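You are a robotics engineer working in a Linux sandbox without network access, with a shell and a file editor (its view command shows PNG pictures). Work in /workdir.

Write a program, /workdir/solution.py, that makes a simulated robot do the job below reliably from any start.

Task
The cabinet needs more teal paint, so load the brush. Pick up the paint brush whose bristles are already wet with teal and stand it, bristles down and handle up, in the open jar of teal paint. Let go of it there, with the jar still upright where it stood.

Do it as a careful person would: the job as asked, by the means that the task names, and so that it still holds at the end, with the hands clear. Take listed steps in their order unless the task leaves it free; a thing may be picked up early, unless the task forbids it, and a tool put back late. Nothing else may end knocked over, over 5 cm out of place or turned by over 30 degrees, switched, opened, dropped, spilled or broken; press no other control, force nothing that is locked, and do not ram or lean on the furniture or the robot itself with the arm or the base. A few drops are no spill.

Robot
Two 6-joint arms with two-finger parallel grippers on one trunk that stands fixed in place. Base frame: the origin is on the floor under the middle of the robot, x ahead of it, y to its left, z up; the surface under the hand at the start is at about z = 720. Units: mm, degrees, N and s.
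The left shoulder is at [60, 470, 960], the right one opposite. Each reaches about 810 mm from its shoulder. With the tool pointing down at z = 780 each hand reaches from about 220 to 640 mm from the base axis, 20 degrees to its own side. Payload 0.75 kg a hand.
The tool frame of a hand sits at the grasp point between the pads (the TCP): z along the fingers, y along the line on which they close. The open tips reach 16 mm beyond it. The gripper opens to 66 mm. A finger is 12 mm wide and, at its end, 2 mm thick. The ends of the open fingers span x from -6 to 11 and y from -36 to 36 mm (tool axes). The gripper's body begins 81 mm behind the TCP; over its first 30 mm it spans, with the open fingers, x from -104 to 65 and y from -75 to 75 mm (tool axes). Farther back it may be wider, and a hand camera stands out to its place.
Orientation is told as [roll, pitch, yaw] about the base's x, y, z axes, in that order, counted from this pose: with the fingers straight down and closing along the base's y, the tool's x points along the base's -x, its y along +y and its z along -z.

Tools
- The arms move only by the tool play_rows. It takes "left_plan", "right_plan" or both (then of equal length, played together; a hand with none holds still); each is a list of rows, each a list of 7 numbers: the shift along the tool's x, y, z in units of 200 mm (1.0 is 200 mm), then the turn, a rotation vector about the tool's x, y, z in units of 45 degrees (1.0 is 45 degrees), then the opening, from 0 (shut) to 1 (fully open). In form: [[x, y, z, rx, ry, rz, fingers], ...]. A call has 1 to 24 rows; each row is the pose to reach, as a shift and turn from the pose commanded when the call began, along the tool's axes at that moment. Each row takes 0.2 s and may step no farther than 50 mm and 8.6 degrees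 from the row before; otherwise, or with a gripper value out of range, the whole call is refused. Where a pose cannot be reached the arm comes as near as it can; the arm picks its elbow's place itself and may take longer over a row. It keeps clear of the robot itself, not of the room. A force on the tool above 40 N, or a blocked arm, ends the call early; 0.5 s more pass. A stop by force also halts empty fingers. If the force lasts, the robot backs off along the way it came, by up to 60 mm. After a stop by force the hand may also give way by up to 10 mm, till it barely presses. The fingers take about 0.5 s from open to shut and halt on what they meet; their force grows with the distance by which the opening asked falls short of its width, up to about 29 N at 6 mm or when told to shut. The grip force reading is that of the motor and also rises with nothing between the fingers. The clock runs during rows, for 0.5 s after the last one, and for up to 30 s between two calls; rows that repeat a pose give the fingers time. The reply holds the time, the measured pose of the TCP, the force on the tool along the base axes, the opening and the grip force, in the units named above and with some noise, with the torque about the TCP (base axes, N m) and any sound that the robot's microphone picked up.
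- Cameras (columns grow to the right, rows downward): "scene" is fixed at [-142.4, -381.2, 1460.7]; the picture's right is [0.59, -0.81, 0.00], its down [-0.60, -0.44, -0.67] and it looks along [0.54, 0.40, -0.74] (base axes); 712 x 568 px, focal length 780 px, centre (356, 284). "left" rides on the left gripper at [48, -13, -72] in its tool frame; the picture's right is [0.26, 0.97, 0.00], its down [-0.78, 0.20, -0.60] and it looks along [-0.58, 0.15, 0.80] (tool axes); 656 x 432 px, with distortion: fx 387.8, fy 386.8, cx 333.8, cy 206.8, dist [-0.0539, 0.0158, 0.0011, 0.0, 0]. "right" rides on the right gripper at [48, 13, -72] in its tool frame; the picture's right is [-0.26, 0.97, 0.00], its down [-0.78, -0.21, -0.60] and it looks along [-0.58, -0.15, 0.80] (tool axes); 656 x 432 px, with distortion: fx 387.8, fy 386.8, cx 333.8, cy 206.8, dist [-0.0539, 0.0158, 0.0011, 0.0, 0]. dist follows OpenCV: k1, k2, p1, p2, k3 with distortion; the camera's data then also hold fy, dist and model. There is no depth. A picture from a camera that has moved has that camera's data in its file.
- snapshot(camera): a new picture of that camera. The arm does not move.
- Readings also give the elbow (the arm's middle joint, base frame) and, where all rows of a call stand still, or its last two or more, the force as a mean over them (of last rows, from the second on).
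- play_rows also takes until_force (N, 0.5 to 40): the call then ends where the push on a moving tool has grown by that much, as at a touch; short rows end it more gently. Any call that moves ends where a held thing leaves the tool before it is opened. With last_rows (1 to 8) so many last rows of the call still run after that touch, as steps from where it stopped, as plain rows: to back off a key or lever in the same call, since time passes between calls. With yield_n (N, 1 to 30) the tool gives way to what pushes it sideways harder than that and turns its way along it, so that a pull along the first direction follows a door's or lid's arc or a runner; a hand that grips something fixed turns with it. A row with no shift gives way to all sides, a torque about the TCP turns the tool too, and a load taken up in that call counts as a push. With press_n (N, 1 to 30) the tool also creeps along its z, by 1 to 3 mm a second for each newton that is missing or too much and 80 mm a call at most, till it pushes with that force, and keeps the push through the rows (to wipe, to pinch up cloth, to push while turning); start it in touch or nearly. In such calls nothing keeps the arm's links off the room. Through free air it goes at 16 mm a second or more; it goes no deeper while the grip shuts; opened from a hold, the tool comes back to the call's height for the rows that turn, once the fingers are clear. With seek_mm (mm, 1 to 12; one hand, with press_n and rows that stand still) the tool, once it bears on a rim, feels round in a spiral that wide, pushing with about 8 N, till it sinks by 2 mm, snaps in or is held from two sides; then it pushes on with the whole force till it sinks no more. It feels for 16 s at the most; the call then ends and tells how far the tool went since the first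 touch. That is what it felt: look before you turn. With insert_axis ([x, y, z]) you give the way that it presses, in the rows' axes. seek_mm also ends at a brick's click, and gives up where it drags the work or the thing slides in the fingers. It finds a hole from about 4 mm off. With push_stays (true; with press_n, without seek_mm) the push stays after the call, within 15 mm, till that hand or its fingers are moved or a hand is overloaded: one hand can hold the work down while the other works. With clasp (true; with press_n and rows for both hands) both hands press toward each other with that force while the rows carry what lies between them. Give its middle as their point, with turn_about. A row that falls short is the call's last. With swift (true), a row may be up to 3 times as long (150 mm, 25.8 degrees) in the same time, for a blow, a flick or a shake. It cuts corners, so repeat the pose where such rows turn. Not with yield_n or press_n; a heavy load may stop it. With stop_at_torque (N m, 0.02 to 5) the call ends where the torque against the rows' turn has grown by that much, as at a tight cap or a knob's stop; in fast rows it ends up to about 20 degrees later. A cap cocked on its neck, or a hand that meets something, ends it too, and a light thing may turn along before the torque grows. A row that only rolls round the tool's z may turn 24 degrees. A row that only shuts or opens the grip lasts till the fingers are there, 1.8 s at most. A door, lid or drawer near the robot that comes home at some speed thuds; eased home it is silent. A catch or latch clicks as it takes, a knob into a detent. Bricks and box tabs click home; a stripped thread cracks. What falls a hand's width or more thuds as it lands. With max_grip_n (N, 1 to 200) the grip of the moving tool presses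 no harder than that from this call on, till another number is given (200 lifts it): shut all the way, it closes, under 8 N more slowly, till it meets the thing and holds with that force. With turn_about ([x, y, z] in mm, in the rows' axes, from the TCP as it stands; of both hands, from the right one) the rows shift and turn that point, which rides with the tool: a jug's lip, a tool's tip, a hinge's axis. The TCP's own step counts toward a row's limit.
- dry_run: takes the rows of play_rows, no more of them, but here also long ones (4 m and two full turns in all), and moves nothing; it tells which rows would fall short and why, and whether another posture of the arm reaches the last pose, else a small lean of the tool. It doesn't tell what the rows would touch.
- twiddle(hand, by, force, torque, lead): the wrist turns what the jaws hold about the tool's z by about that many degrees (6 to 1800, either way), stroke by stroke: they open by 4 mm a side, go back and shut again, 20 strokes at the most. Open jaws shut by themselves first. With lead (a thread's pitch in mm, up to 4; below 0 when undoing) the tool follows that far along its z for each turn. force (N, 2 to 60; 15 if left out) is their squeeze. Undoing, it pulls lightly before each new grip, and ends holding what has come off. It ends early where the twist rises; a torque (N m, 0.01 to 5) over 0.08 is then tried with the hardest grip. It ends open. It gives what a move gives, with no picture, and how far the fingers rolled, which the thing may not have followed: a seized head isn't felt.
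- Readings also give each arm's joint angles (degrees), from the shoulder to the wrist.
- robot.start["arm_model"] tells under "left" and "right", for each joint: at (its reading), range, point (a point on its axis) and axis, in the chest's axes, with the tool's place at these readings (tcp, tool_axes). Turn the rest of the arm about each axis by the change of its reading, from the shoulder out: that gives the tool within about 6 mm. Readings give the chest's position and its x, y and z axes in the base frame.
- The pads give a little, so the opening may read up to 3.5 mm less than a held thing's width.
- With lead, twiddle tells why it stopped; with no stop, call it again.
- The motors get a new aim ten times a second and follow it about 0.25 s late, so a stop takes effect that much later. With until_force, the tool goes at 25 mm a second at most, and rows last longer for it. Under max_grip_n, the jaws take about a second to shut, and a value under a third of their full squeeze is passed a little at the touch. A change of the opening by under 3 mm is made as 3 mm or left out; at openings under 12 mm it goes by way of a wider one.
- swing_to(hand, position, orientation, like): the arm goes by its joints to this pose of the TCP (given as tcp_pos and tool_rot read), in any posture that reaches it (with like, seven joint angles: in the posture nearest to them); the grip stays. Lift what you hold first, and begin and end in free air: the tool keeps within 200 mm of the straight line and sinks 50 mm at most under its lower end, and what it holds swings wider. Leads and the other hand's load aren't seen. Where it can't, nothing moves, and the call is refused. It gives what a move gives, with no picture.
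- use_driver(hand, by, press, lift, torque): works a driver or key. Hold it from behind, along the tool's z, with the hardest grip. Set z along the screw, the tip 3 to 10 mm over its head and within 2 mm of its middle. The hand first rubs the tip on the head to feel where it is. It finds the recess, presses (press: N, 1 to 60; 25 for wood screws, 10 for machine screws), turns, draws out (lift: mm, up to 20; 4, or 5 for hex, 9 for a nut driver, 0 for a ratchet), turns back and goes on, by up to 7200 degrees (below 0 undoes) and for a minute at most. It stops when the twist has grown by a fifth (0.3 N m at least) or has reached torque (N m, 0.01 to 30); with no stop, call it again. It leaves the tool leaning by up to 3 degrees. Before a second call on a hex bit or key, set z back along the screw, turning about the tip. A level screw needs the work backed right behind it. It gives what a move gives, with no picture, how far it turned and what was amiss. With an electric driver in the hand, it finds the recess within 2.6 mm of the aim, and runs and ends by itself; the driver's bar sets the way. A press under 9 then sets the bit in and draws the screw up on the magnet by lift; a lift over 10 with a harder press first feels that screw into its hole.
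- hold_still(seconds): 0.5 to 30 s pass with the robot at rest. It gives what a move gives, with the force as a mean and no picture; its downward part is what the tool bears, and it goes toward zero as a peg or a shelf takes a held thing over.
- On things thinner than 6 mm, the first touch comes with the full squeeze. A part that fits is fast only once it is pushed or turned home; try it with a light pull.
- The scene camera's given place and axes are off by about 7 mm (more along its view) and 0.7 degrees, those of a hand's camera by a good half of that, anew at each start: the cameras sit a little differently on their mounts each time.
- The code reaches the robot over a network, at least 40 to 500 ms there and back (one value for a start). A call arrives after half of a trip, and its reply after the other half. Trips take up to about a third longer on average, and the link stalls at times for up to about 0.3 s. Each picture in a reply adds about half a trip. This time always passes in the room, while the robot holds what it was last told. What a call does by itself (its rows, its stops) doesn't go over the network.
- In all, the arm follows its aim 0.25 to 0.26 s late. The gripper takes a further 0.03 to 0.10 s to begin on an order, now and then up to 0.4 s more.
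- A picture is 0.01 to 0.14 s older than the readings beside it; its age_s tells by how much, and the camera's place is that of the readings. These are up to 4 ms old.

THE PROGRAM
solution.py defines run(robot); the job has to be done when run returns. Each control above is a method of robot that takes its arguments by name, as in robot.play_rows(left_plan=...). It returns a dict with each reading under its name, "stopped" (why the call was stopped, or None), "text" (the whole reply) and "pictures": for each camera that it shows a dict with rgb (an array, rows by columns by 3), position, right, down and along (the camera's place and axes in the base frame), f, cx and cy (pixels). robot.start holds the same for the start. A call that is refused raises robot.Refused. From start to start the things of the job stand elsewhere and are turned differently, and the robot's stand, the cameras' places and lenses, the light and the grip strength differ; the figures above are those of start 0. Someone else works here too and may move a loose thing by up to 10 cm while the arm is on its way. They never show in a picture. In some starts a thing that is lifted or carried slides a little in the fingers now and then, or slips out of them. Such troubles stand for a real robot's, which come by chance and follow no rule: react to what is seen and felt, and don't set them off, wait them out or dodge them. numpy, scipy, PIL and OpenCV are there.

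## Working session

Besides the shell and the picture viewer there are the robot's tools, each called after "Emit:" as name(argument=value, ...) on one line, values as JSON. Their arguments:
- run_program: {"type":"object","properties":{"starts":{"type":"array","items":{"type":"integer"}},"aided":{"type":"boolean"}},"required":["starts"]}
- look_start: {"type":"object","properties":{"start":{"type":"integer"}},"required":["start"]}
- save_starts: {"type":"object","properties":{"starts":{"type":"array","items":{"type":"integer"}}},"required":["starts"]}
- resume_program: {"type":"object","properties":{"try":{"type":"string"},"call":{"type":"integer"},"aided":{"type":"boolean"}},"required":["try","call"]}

Start 0 reads:
time: 0.0
left_tcp_pos: [353.3, 11.7, 991.3]
left_tool_rot: [0.7, 0.6, -0.1]
left_force: [-0.7, -0.1, -0.5]
left_ft_torque: [0.02, -0.02, 0.02]
left_opening: 66.1
left_grasp_force: 0.1
left_joint angles: [57.3, 44.7, 0.0, 33.9, 0.2, 102.4, 57.2]
left_elbow: [196.9, 257.1, 1131.9]
right_tcp_pos: [339.4, -244.4, 1069.2]
right_tool_rot: [-0.4, 0.5, -0.1]
right_force: [0.2, -0.3, -0.3]
right_ft_torque: [-0.02, -0.03, 0.02]
right_opening: 66.1
right_grasp_force: 0.1
right_joint angles: [38.9, 0.4, 0.0, 87.9, 0.0, 92.4, 38.9]
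right_elbow: [108.1, -431.0, 1260.1]
chest position: [-0.0, -0.0, 959.9]
chest axes: [[1.0, -0.0002, 0.0], [0.0002, 1.0, 0.0], [0.0, 0.0, 1.0]]
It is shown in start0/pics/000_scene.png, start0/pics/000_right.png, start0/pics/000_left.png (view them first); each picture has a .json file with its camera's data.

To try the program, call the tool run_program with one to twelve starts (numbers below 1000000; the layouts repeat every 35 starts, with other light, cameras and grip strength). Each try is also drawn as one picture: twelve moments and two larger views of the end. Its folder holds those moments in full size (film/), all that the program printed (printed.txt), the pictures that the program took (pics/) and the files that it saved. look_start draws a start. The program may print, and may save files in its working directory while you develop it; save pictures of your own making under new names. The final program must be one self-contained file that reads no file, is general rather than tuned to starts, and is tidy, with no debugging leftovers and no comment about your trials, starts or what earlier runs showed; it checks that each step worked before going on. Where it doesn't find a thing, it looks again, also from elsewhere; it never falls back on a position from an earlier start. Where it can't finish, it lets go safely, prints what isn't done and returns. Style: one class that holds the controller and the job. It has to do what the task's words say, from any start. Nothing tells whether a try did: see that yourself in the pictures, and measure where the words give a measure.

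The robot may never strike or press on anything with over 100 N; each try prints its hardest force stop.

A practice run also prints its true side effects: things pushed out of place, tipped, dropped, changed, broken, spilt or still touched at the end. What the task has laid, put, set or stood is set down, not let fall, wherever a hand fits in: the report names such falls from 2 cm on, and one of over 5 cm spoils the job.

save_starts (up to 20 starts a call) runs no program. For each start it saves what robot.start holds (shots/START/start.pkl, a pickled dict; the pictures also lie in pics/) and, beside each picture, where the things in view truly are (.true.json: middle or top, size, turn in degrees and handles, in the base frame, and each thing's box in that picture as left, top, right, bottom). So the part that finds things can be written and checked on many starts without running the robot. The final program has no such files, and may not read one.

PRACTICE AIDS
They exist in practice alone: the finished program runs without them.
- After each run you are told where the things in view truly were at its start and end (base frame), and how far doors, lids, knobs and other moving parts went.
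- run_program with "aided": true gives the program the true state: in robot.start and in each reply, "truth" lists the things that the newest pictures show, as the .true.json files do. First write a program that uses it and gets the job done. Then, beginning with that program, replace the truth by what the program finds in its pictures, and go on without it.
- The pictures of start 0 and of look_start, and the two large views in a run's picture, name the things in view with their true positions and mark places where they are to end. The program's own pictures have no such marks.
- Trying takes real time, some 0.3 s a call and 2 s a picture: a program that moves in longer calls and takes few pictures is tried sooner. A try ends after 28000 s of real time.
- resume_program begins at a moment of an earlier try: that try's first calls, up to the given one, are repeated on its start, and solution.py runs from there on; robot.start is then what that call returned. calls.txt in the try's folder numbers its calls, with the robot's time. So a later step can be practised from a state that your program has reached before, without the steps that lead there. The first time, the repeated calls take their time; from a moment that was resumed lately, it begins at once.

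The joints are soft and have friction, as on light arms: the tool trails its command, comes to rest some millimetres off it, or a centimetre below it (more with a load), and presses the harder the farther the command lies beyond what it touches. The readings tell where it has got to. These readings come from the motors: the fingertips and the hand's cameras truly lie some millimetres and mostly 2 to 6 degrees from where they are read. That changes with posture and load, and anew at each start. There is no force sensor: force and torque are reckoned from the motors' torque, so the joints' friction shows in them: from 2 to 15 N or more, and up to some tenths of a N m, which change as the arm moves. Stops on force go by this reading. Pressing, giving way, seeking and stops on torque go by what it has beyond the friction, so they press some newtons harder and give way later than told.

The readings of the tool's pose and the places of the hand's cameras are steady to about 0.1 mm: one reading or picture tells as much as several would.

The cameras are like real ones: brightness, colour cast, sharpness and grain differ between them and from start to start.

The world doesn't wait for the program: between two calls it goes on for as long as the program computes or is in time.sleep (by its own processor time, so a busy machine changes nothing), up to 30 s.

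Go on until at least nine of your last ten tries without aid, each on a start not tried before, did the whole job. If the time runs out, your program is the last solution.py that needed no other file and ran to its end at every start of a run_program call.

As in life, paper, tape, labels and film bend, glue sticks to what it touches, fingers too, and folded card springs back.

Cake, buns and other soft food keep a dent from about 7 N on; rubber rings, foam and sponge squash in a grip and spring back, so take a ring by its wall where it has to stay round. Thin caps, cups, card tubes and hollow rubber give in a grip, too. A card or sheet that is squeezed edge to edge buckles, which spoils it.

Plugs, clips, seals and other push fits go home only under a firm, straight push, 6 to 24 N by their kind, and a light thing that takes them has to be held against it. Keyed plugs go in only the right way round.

```bash
cd /workdir; ls -laR . | head -50; for f in start0/pics/*.json; do echo $f; cat $f; echo; done; nproc; python3 -c "import cv2, numpy, scipy; print(cv2.__version__, numpy.__version__, scipy.__version__)"
```

```text
.:
total 16
drwxr-xr-x  4 agent agent 4096 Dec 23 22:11 .
drwxr-xr-x 22 root  root  4096 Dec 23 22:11 ..
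drwxr-xr-x  2 agent agent 4096 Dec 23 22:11 pics
drwxr-xr-x  3 agent agent 4096 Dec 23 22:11 start0

./pics:
total 8
drwxr-xr-x 2 agent agent 4096 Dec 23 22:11 .
drwxr-xr-x 4 agent agent 4096 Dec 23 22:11 ..

./start0:
total 12
drwxr-xr-x 3 agent agent 4096 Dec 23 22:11 .
drwxr-xr-x 4 agent agent 4096 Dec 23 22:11 ..
drwxr-xr-x 2 agent agent 4096 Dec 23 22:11 pics

./start0/pics:
total 1180
drwxr-xr-x 2 agent agent   4096 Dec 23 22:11 .
drwxr-xr-x 3 agent agent   4096 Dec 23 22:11 ..
-rw-r--r-- 1 agent agent    268 Jan  1  1970 000_left.json
-rw-r--r-- 1 agent agent 321036 Jan  1  1970 000_left.png
-rw-r--r-- 1 agent agent    272 Jan  1  1970 000_right.json
-rw-r--r-- 1 agent agent 339434 Jan  1  1970 000_right.png
-rw-r--r-- 1 agent agent    198 Jan  1  1970 000_scene.json
-rw-r--r-- 1 agent agent 521022 Jan  1  1970 000_scene.png
start0/pics/000_left.json
{"position": [305.4, -2.3, 1063.9], "right": [-0.2546, 0.967, 0.0143], "down": [0.7826, 0.1973, 0.5904], "along": [0.5681, 0.1615, -0.807], "f": 387.8, "cx": 333.8, "cy": 206.8, "fy": 386.8, "dist": [-0.0539, 0.0158, 0.0011, 0.0, 0], "model": "radial", "age_s": 0.019}
start0/pics/000_right.json
{"position": [292.1, -230.9, 1141.2], "right": [0.2562, 0.9666, -0.0086], "down": [0.781, -0.2018, 0.5909], "along": [0.5695, -0.158, -0.8066], "f": 387.8, "cx": 333.8, "cy": 206.8, "fy": 386.8, "dist": [-0.0539, 0.0158, 0.0011, 0.0, 0], "model": "radial", "age_s": 0.022}
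start0/pics/000_scene.json
{"position": [-142.4, -381.2, 1460.7], "right": [0.5924, -0.8056, 0.0], "down": [-0.5951, -0.4376, -0.6741], "along": [0.5431, 0.3993, -0.7386], "f": 780.3, "cx": 356.0, "cy": 284.0, "age_s": 0.023}
2
4.12.0 2.3.5 1.16.1
```

View /workdir/start0/pics/000_scene.png

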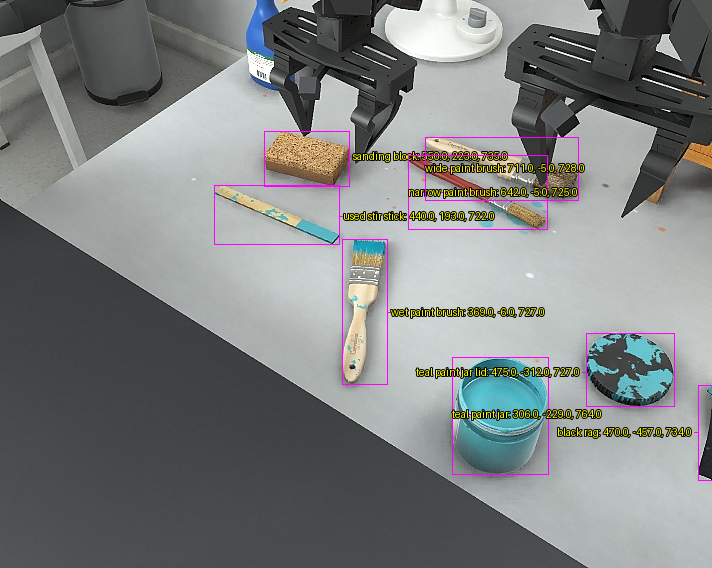

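View /workdir/start0/pics/000_right.png

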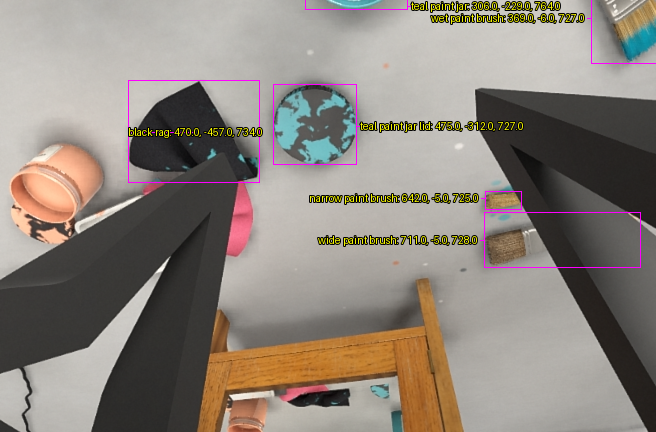

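View /workdir/start0/pics/000_left.png

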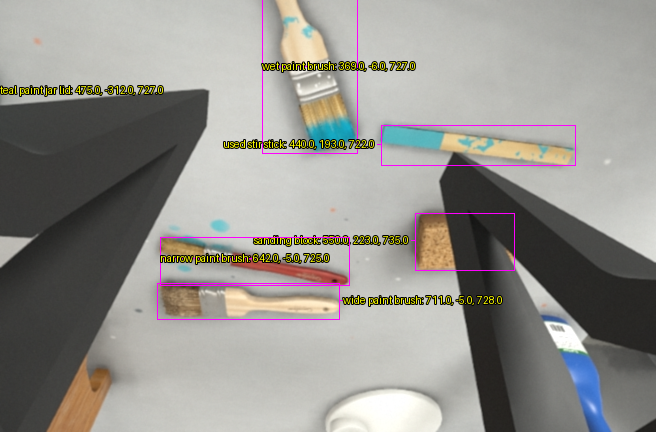

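Emit:
save_starts(starts=[0,1,2,3,4,5,6,7,8,9,10,11,12,13,14,15,16,17,18,19])

```text
shots/0: start.pkl, pics/000_scene.true.json, pics/000_right.true.json, pics/000_left.true.json
shots/1: start.pkl, pics/000_scene.true.json, pics/000_right.true.json, pics/000_left.true.json
shots/2: start.pkl, pics/000_scene.true.json, pics/000_right.true.json, pics/000_left.true.json
shots/3: start.pkl, pics/000_scene.true.json, pics/000_right.true.json, pics/000_left.true.json
shots/4: start.pkl, pics/000_scene.true.json, pics/000_right.true.json, pics/000_left.true.json
shots/5: start.pkl, pics/000_scene.true.json, pics/000_right.true.json, pics/000_left.true.json
shots/6: start.pkl, pics/000_scene.true.json, pics/000_right.true.json, pics/000_left.true.json
shots/7: start.pkl, pics/000_scene.true.json, pics/000_right.true.json, pics/000_left.true.json
shots/8: start.pkl, pics/000_scene.true.json, pics/000_right.true.json, pics/000_left.true.json
shots/9: start.pkl, pics/000_scene.true.json, pics/000_right.true.json, pics/000_left.true.json
shots/10: start.pkl, pics/000_scene.true.json, pics/000_right.true.json, pics/000_left.true.json
shots/11: start.pkl, pics/000_scene.true.json, pics/000_right.true.json, pics/000_left.true.json
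shots/12: start.pkl, pics/000_scene.true.json, pics/000_right.true.json, pics/000_left.true.json
shots/13: start.pkl, pics/000_scene.true.json, pics/000_right.true.json, pics/000_left.true.json
shots/14: start.pkl, pics/000_scene.true.json, pics/000_right.true.json, pics/000_left.true.json
shots/15: start.pkl, pics/000_scene.true.json, pics/000_right.true.json, pics/000_left.true.json
shots/16: start.pkl, pics/000_scene.true.json, pics/000_right.true.json, pics/000_left.true.json
shots/17: start.pkl, pics/000_scene.true.json, pics/000_right.true.json, pics/000_left.true.json
shots/18: start.pkl, pics/000_scene.true.json, pics/000_right.true.json, pics/000_left.true.json
shots/19: start.pkl, pics/000_scene.true.json, pics/000_right.true.json, pics/000_left.true.json
```

```bash
cd /workdir; ls shots/0 shots/0/pics; cat shots/0/pics/000_scene.true.json; echo; python3 -c "
import pickle
d=pickle.load(open('shots/0/start.pkl','rb'))
for k,v in d.items():
    if k=='pictures':
        for c,p in v.items(): print(c,{a:(b if a!='rgb' else b.shape) for a,b in p.items()})
    else: print(k,':',v)
"
```

```text
shots/0:
pics
start.pkl

shots/0/pics:
000_left.json
000_left.png
000_left.true.json
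000_right.json
000_right.png
000_right.true.json
000_scene.json
000_scene.png
000_scene.true.json
{"time_s": 0.0, "things": [{"name": "wet paint brush", "centre": [369.0, -6.0, 727.0], "size": [228.0, 43.0, 14.0], "yaw": 30.0, "tilt": 0, "foot_top_z": [719.0, 734.0], "box": [342, 239, 387, 384]}, {"name": "teal paint jar", "centre": [306.0, -229.0, 764.0], "size": [90.0, 90.0, 88.0], "yaw": 160.0, "tilt": 0, "foot_top_z": [720.0, 808.0], "box": [452, 357, 548, 474]}, {"name": "used stir stick", "centre": [440.0, 193.0, 722.0], "size": [200.0, 18.0, 4.0], "yaw": -85.0, "tilt": 0, "foot_top_z": [720.0, 724.0], "box": [214, 185, 339, 244]}, {"name": "teal paint jar lid", "centre": [475.0, -312.0, 727.0], "size": [94.0, 94.0, 14.0], "yaw": -90.0, "tilt": 0, "foot_top_z": [720.0, 734.0], "box": [586, 333, 674, 406]}, {"name": "sanding block", "centre": [550.0, 223.0, 735.0], "size": [110.0, 62.0, 30.0], "yaw": -75.0, "tilt": 0, "foot_top_z": [720.0, 750.0], "box": [264, 131, 349, 186]}, {"name": "narrow paint brush", "centre": [642.0, -5.0, 725.0], "size": [228.0, 22.0, 10.0], "yaw": -94.0, "tilt": 0, "foot_top_z": [719.0, 731.0], "box": [408, 155, 547, 229]}, {"name": "black rag", "centre": [470.0, -457.0, 734.0], "corners": [[518.0, -399.0, 736.0], [393.0, -424.0, 721.0], [415.0, -505.0, 721.0], [474.0, -555.0, 721.0]], "top_z": 757.0, "own_corners": [[495.0, -451.0, 721.0], [501.0, -396.0, 721.0], [393.0, -424.0, 721.0], [474.0, -555.0, 721.0]], "lies_open": 0.42, "box": [698, 385, 712, 480]}, {"name": "wide paint brush", "centre": [711.0, -5.0, 728.0], "size": [228.0, 56.0, 16.0], "yaw": -82.0, "tilt": 0, "foot_top_z": [719.0, 736.0], "box": [425, 137, 578, 200]}]}
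stopped : None
text : time: 0.0
left_tcp_pos: [353.3, 11.7, 991.3]
left_tool_rot: [0.7, 0.6, -0.1]
left_force: [-0.7, -0.1, -0.5]
left_ft_torque: [0.02, -0.02, 0.02]
left_opening: 66.1
left_grasp_force: 0.1
left_joint angles: [57.3, 44.7, 0.0, 33.9, 0.2, 102.4, 57.2]
left_elbow: [196.9, 257.1, 1131.9]
right_tcp_pos: [339.4, -244.4, 1069.2]
right_tool_rot: [-0.4, 0.5, -0.1]
right_force: [0.2, -0.3, -0.3]
right_ft_torque: [-0.02, -0.03, 0.02]
right_opening: 66.1
right_grasp_force: 0.1
right_joint angles: [38.9, 0.4, 0.0, 87.9, 0.0, 92.4, 38.9]
right_elbow: [108.1, -431.0, 1260.1]
chest position: [-0.0, -0.0, 959.9]
chest axes: [[1.0, -0.0002, 0.0], [0.0002, 1.0, 0.0], [0.0, 0.0, 1.0]]
time : 0.0
left_tcp_pos : [353.3, 11.7, 991.3]
left_tool_rot : [0.7, 0.6, -0.1]
left_force : [-0.7, -0.1, -0.5]
left_ft_torque : [0.02, -0.02, 0.02]
left_opening : 66.1
left_grasp_force : 0.1
left_joint angles : [57.3, 44.7, 0.0, 33.9, 0.2, 102.4, 57.2]
left_elbow : [196.9, 257.1, 1131.9]
right_tcp_pos : [339.4, -244.4, 1069.2]
right_tool_rot : [-0.4, 0.5, -0.1]
right_force : [0.2, -0.3, -0.3]
right_ft_torque : [-0.02, -0.03, 0.02]
right_opening : 66.1
right_grasp_force : 0.1
right_joint angles : [38.9, 0.4, 0.0, 87.9, 0.0, 92.4, 38.9]
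right_elbow : [108.1, -431.0, 1260.1]
chest position : [-0.0, -0.0, 959.9]
chest axes : [[1.0, -0.0002, 0.0], [0.0002, 1.0, 0.0], [0.0, 0.0, 1.0]]
scene {'position': array([-142.4, -381.2, 1460.7]), 'right': array([ 0.5924, -0.8056,  0.    ]), 'down': array([-0.5951, -0.4376, -0.6741]), 'along': array([ 0.5431,  0.3993, -0.7386]), 'f': 780.3, 'cx': 356.0, 'cy': 284.0, 'age_s': 0.023, 'rgb': (568, 712, 3)}
right {'position': array([ 292.1, -230.9, 1141.2]), 'right': array([ 0.2562,  0.9666, -0.0086]), 'down': array([ 0.781 , -0.2018,  0.5909]), 'along': array([ 0.5695, -0.158 , -0.8066]), 'f': 387.8, 'cx': 333.8, 'cy': 206.8, 'fy': 386.8, 'dist': array([-0.0539,  0.0158,  0.0011,  0.    ,  0.    ]), 'model': 'radial', 'age_s': 0.022, 'rgb': (432, 656, 3)}
left {'position': array([ 305.4,   -2.3, 1063.9]), 'right': array([-0.2546,  0.967 ,  0.0143]), 'down': array([0.7826, 0.1973, 0.5904]), 'along': array([ 0.5681,  0.1615, -0.807 ]), 'f': 387.8, 'cx': 333.8, 'cy': 206.8, 'fy': 386.8, 'dist': array([-0.0539,  0.0158,  0.0011,  0.    ,  0.    ]), 'model': 'radial', 'age_s': 0.019, 'rgb': (432, 656, 3)}
arm_model : {'left': {'at': [57.32, 44.65, 0.0, 33.9, 0.16, 102.37, 57.17], 'range': [[-175.0, 175.0], [-104.0, 70.0], [0.0, 0.0], [2.0, 178.0], [-175.0, 175.0], [-105.0, 126.0], [-175.0, 175.0]], 'point': [[60.0, 470.0, -48.1], [60.0, 470.0, 0.0], [60.0, 470.0, 0.0], [196.7, 256.9, 171.6], [302.5, 91.9, 211.3], [355.4, 9.4, 231.1], [354.3, 10.6, 126.4]], 'axis': [[0.0, 0.0, -1.0], [0.8417, 0.5399, 0.0], [0.0, 0.0, 0.0], [0.8417, 0.5399, 0.0], [-0.5291, 0.825, -0.1986], [0.842, 0.5394, -0.0027], [0.0109, -0.012, 0.9999]], 'slides': [False, False, False, False, False, False, False], 'tcp': [353.3, 11.8, 31.4], 'tool_axes': [[-0.9999, 0.0024, 0.0102], [0.0025, 0.9999, 0.012], [-0.0101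, 0.012, -0.9999]]}, 'right': {'at': [38.89, 0.39, 0.0, 87.86, 0.03, 92.38, 38.9], 'range': [[-175.0, 175.0], [-104.0, 70.0], [0.0, 0.0], [2.0, 178.0], [-175.0, 175.0], [-105.0, 126.0], [-175.0, 175.0]], 'point': [[60.0, -470.0, -48.0], [60.0, -470.0, 0.0], [60.0, -470.0, 0.0], [107.9, -431.3, 299.6], [263.5, -305.8, 305.7], [341.3, -243.1, 308.8], [340.4, -243.7, 204.0]], 'axis': [[0.0, 0.0, 1.0], [-0.6279, 0.7783, 0.0], [0.0, 0.0, 0.0], [-0.6279, 0.7783, 0.0], [0.7779, 0.6276, 0.0305], [-0.6279, 0.7783, 0.0005], [-0.0089, -0.0065, -0.9999]], 'slides': [False, False, False, False, False, False, False], 'tcp': [339.6, -244.4, 109.0], 'tool_axes': [[-1.0, 0.001, 0.0081], [0.0009, 1.0, -0.0065], [-0.0081, -0.0065, -0.9999]]}}
```

Emit:
save_starts(starts=[20,21,22,23,24,25,26,27,28,29,30,31,32,33,34])

```text
shots/20: start.pkl, pics/000_scene.true.json, pics/000_right.true.json, pics/000_left.true.json
shots/21: start.pkl, pics/000_scene.true.json, pics/000_right.true.json, pics/000_left.true.json
shots/22: start.pkl, pics/000_scene.true.json, pics/000_right.true.json, pics/000_left.true.json
shots/23: start.pkl, pics/000_scene.true.json, pics/000_right.true.json, pics/000_left.true.json
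shots/24: start.pkl, pics/000_scene.true.json, pics/000_right.true.json, pics/000_left.true.json
shots/25: start.pkl, pics/000_scene.true.json, pics/000_right.true.json, pics/000_left.true.json
shots/26: start.pkl, pics/000_scene.true.json, pics/000_right.true.json, pics/000_left.true.json
shots/27: start.pkl, pics/000_scene.true.json, pics/000_right.true.json, pics/000_left.true.json
shots/28: start.pkl, pics/000_scene.true.json, pics/000_right.true.json, pics/000_left.true.json
shots/29: start.pkl, pics/000_scene.true.json, pics/000_right.true.json, pics/000_left.true.json
shots/30: start.pkl, pics/000_scene.true.json, pics/000_right.true.json, pics/000_left.true.json
shots/31: start.pkl, pics/000_scene.true.json, pics/000_right.true.json, pics/000_left.true.json
shots/32: start.pkl, pics/000_scene.true.json, pics/000_right.true.json, pics/000_left.true.json
shots/33: start.pkl, pics/000_scene.true.json, pics/000_right.true.json, pics/000_left.true.json
shots/34: start.pkl, pics/000_scene.true.json, pics/000_right.true.json, pics/000_left.true.json
```

```bash
cd /workdir; mkdir -p dev; cat > dev/mont.py <<'E'
import sys,cv2,numpy as np,pickle
def mont(ims,cols,scale=1):
    ims=[cv2.resize(i,None,fx=scale,fy=scale,interpolation=cv2.INTER_AREA) for i in ims]
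    h=max(i.shape[0] for i in ims);w=max(i.shape[1] for i in ims)
    rows=(len(ims)+cols-1)//cols
    M=np.zeros((rows*h,cols*w,3),np.uint8)
    for k,i in enumerate(ims): M[k//cols*h:k//cols*h+i.shape[0],k%cols*w:k%cols*w+i.shape[1]]=i
    return M
if __name__=='__main__':
    for n,rng in enumerate([range(0,9),range(9,18),range(18,27),range(27,35)]):
        ims=[]
        for s in rng:
            try: d=pickle.load(open(f'shots/{s}/start.pkl','rb'))
            except: continue
            im=d['pictures']['scene']['rgb'][:,:,::-1].copy()
            cv2.putText(im,str(s),(10,550),0,1.2,(0,255,255),2)
            ims.append(im)
        if ims: cv2.imwrite(f'dev/m{n}.png',mont(ims,3,0.85))
E
python3 dev/mont.py
```

```text
(no output)
```

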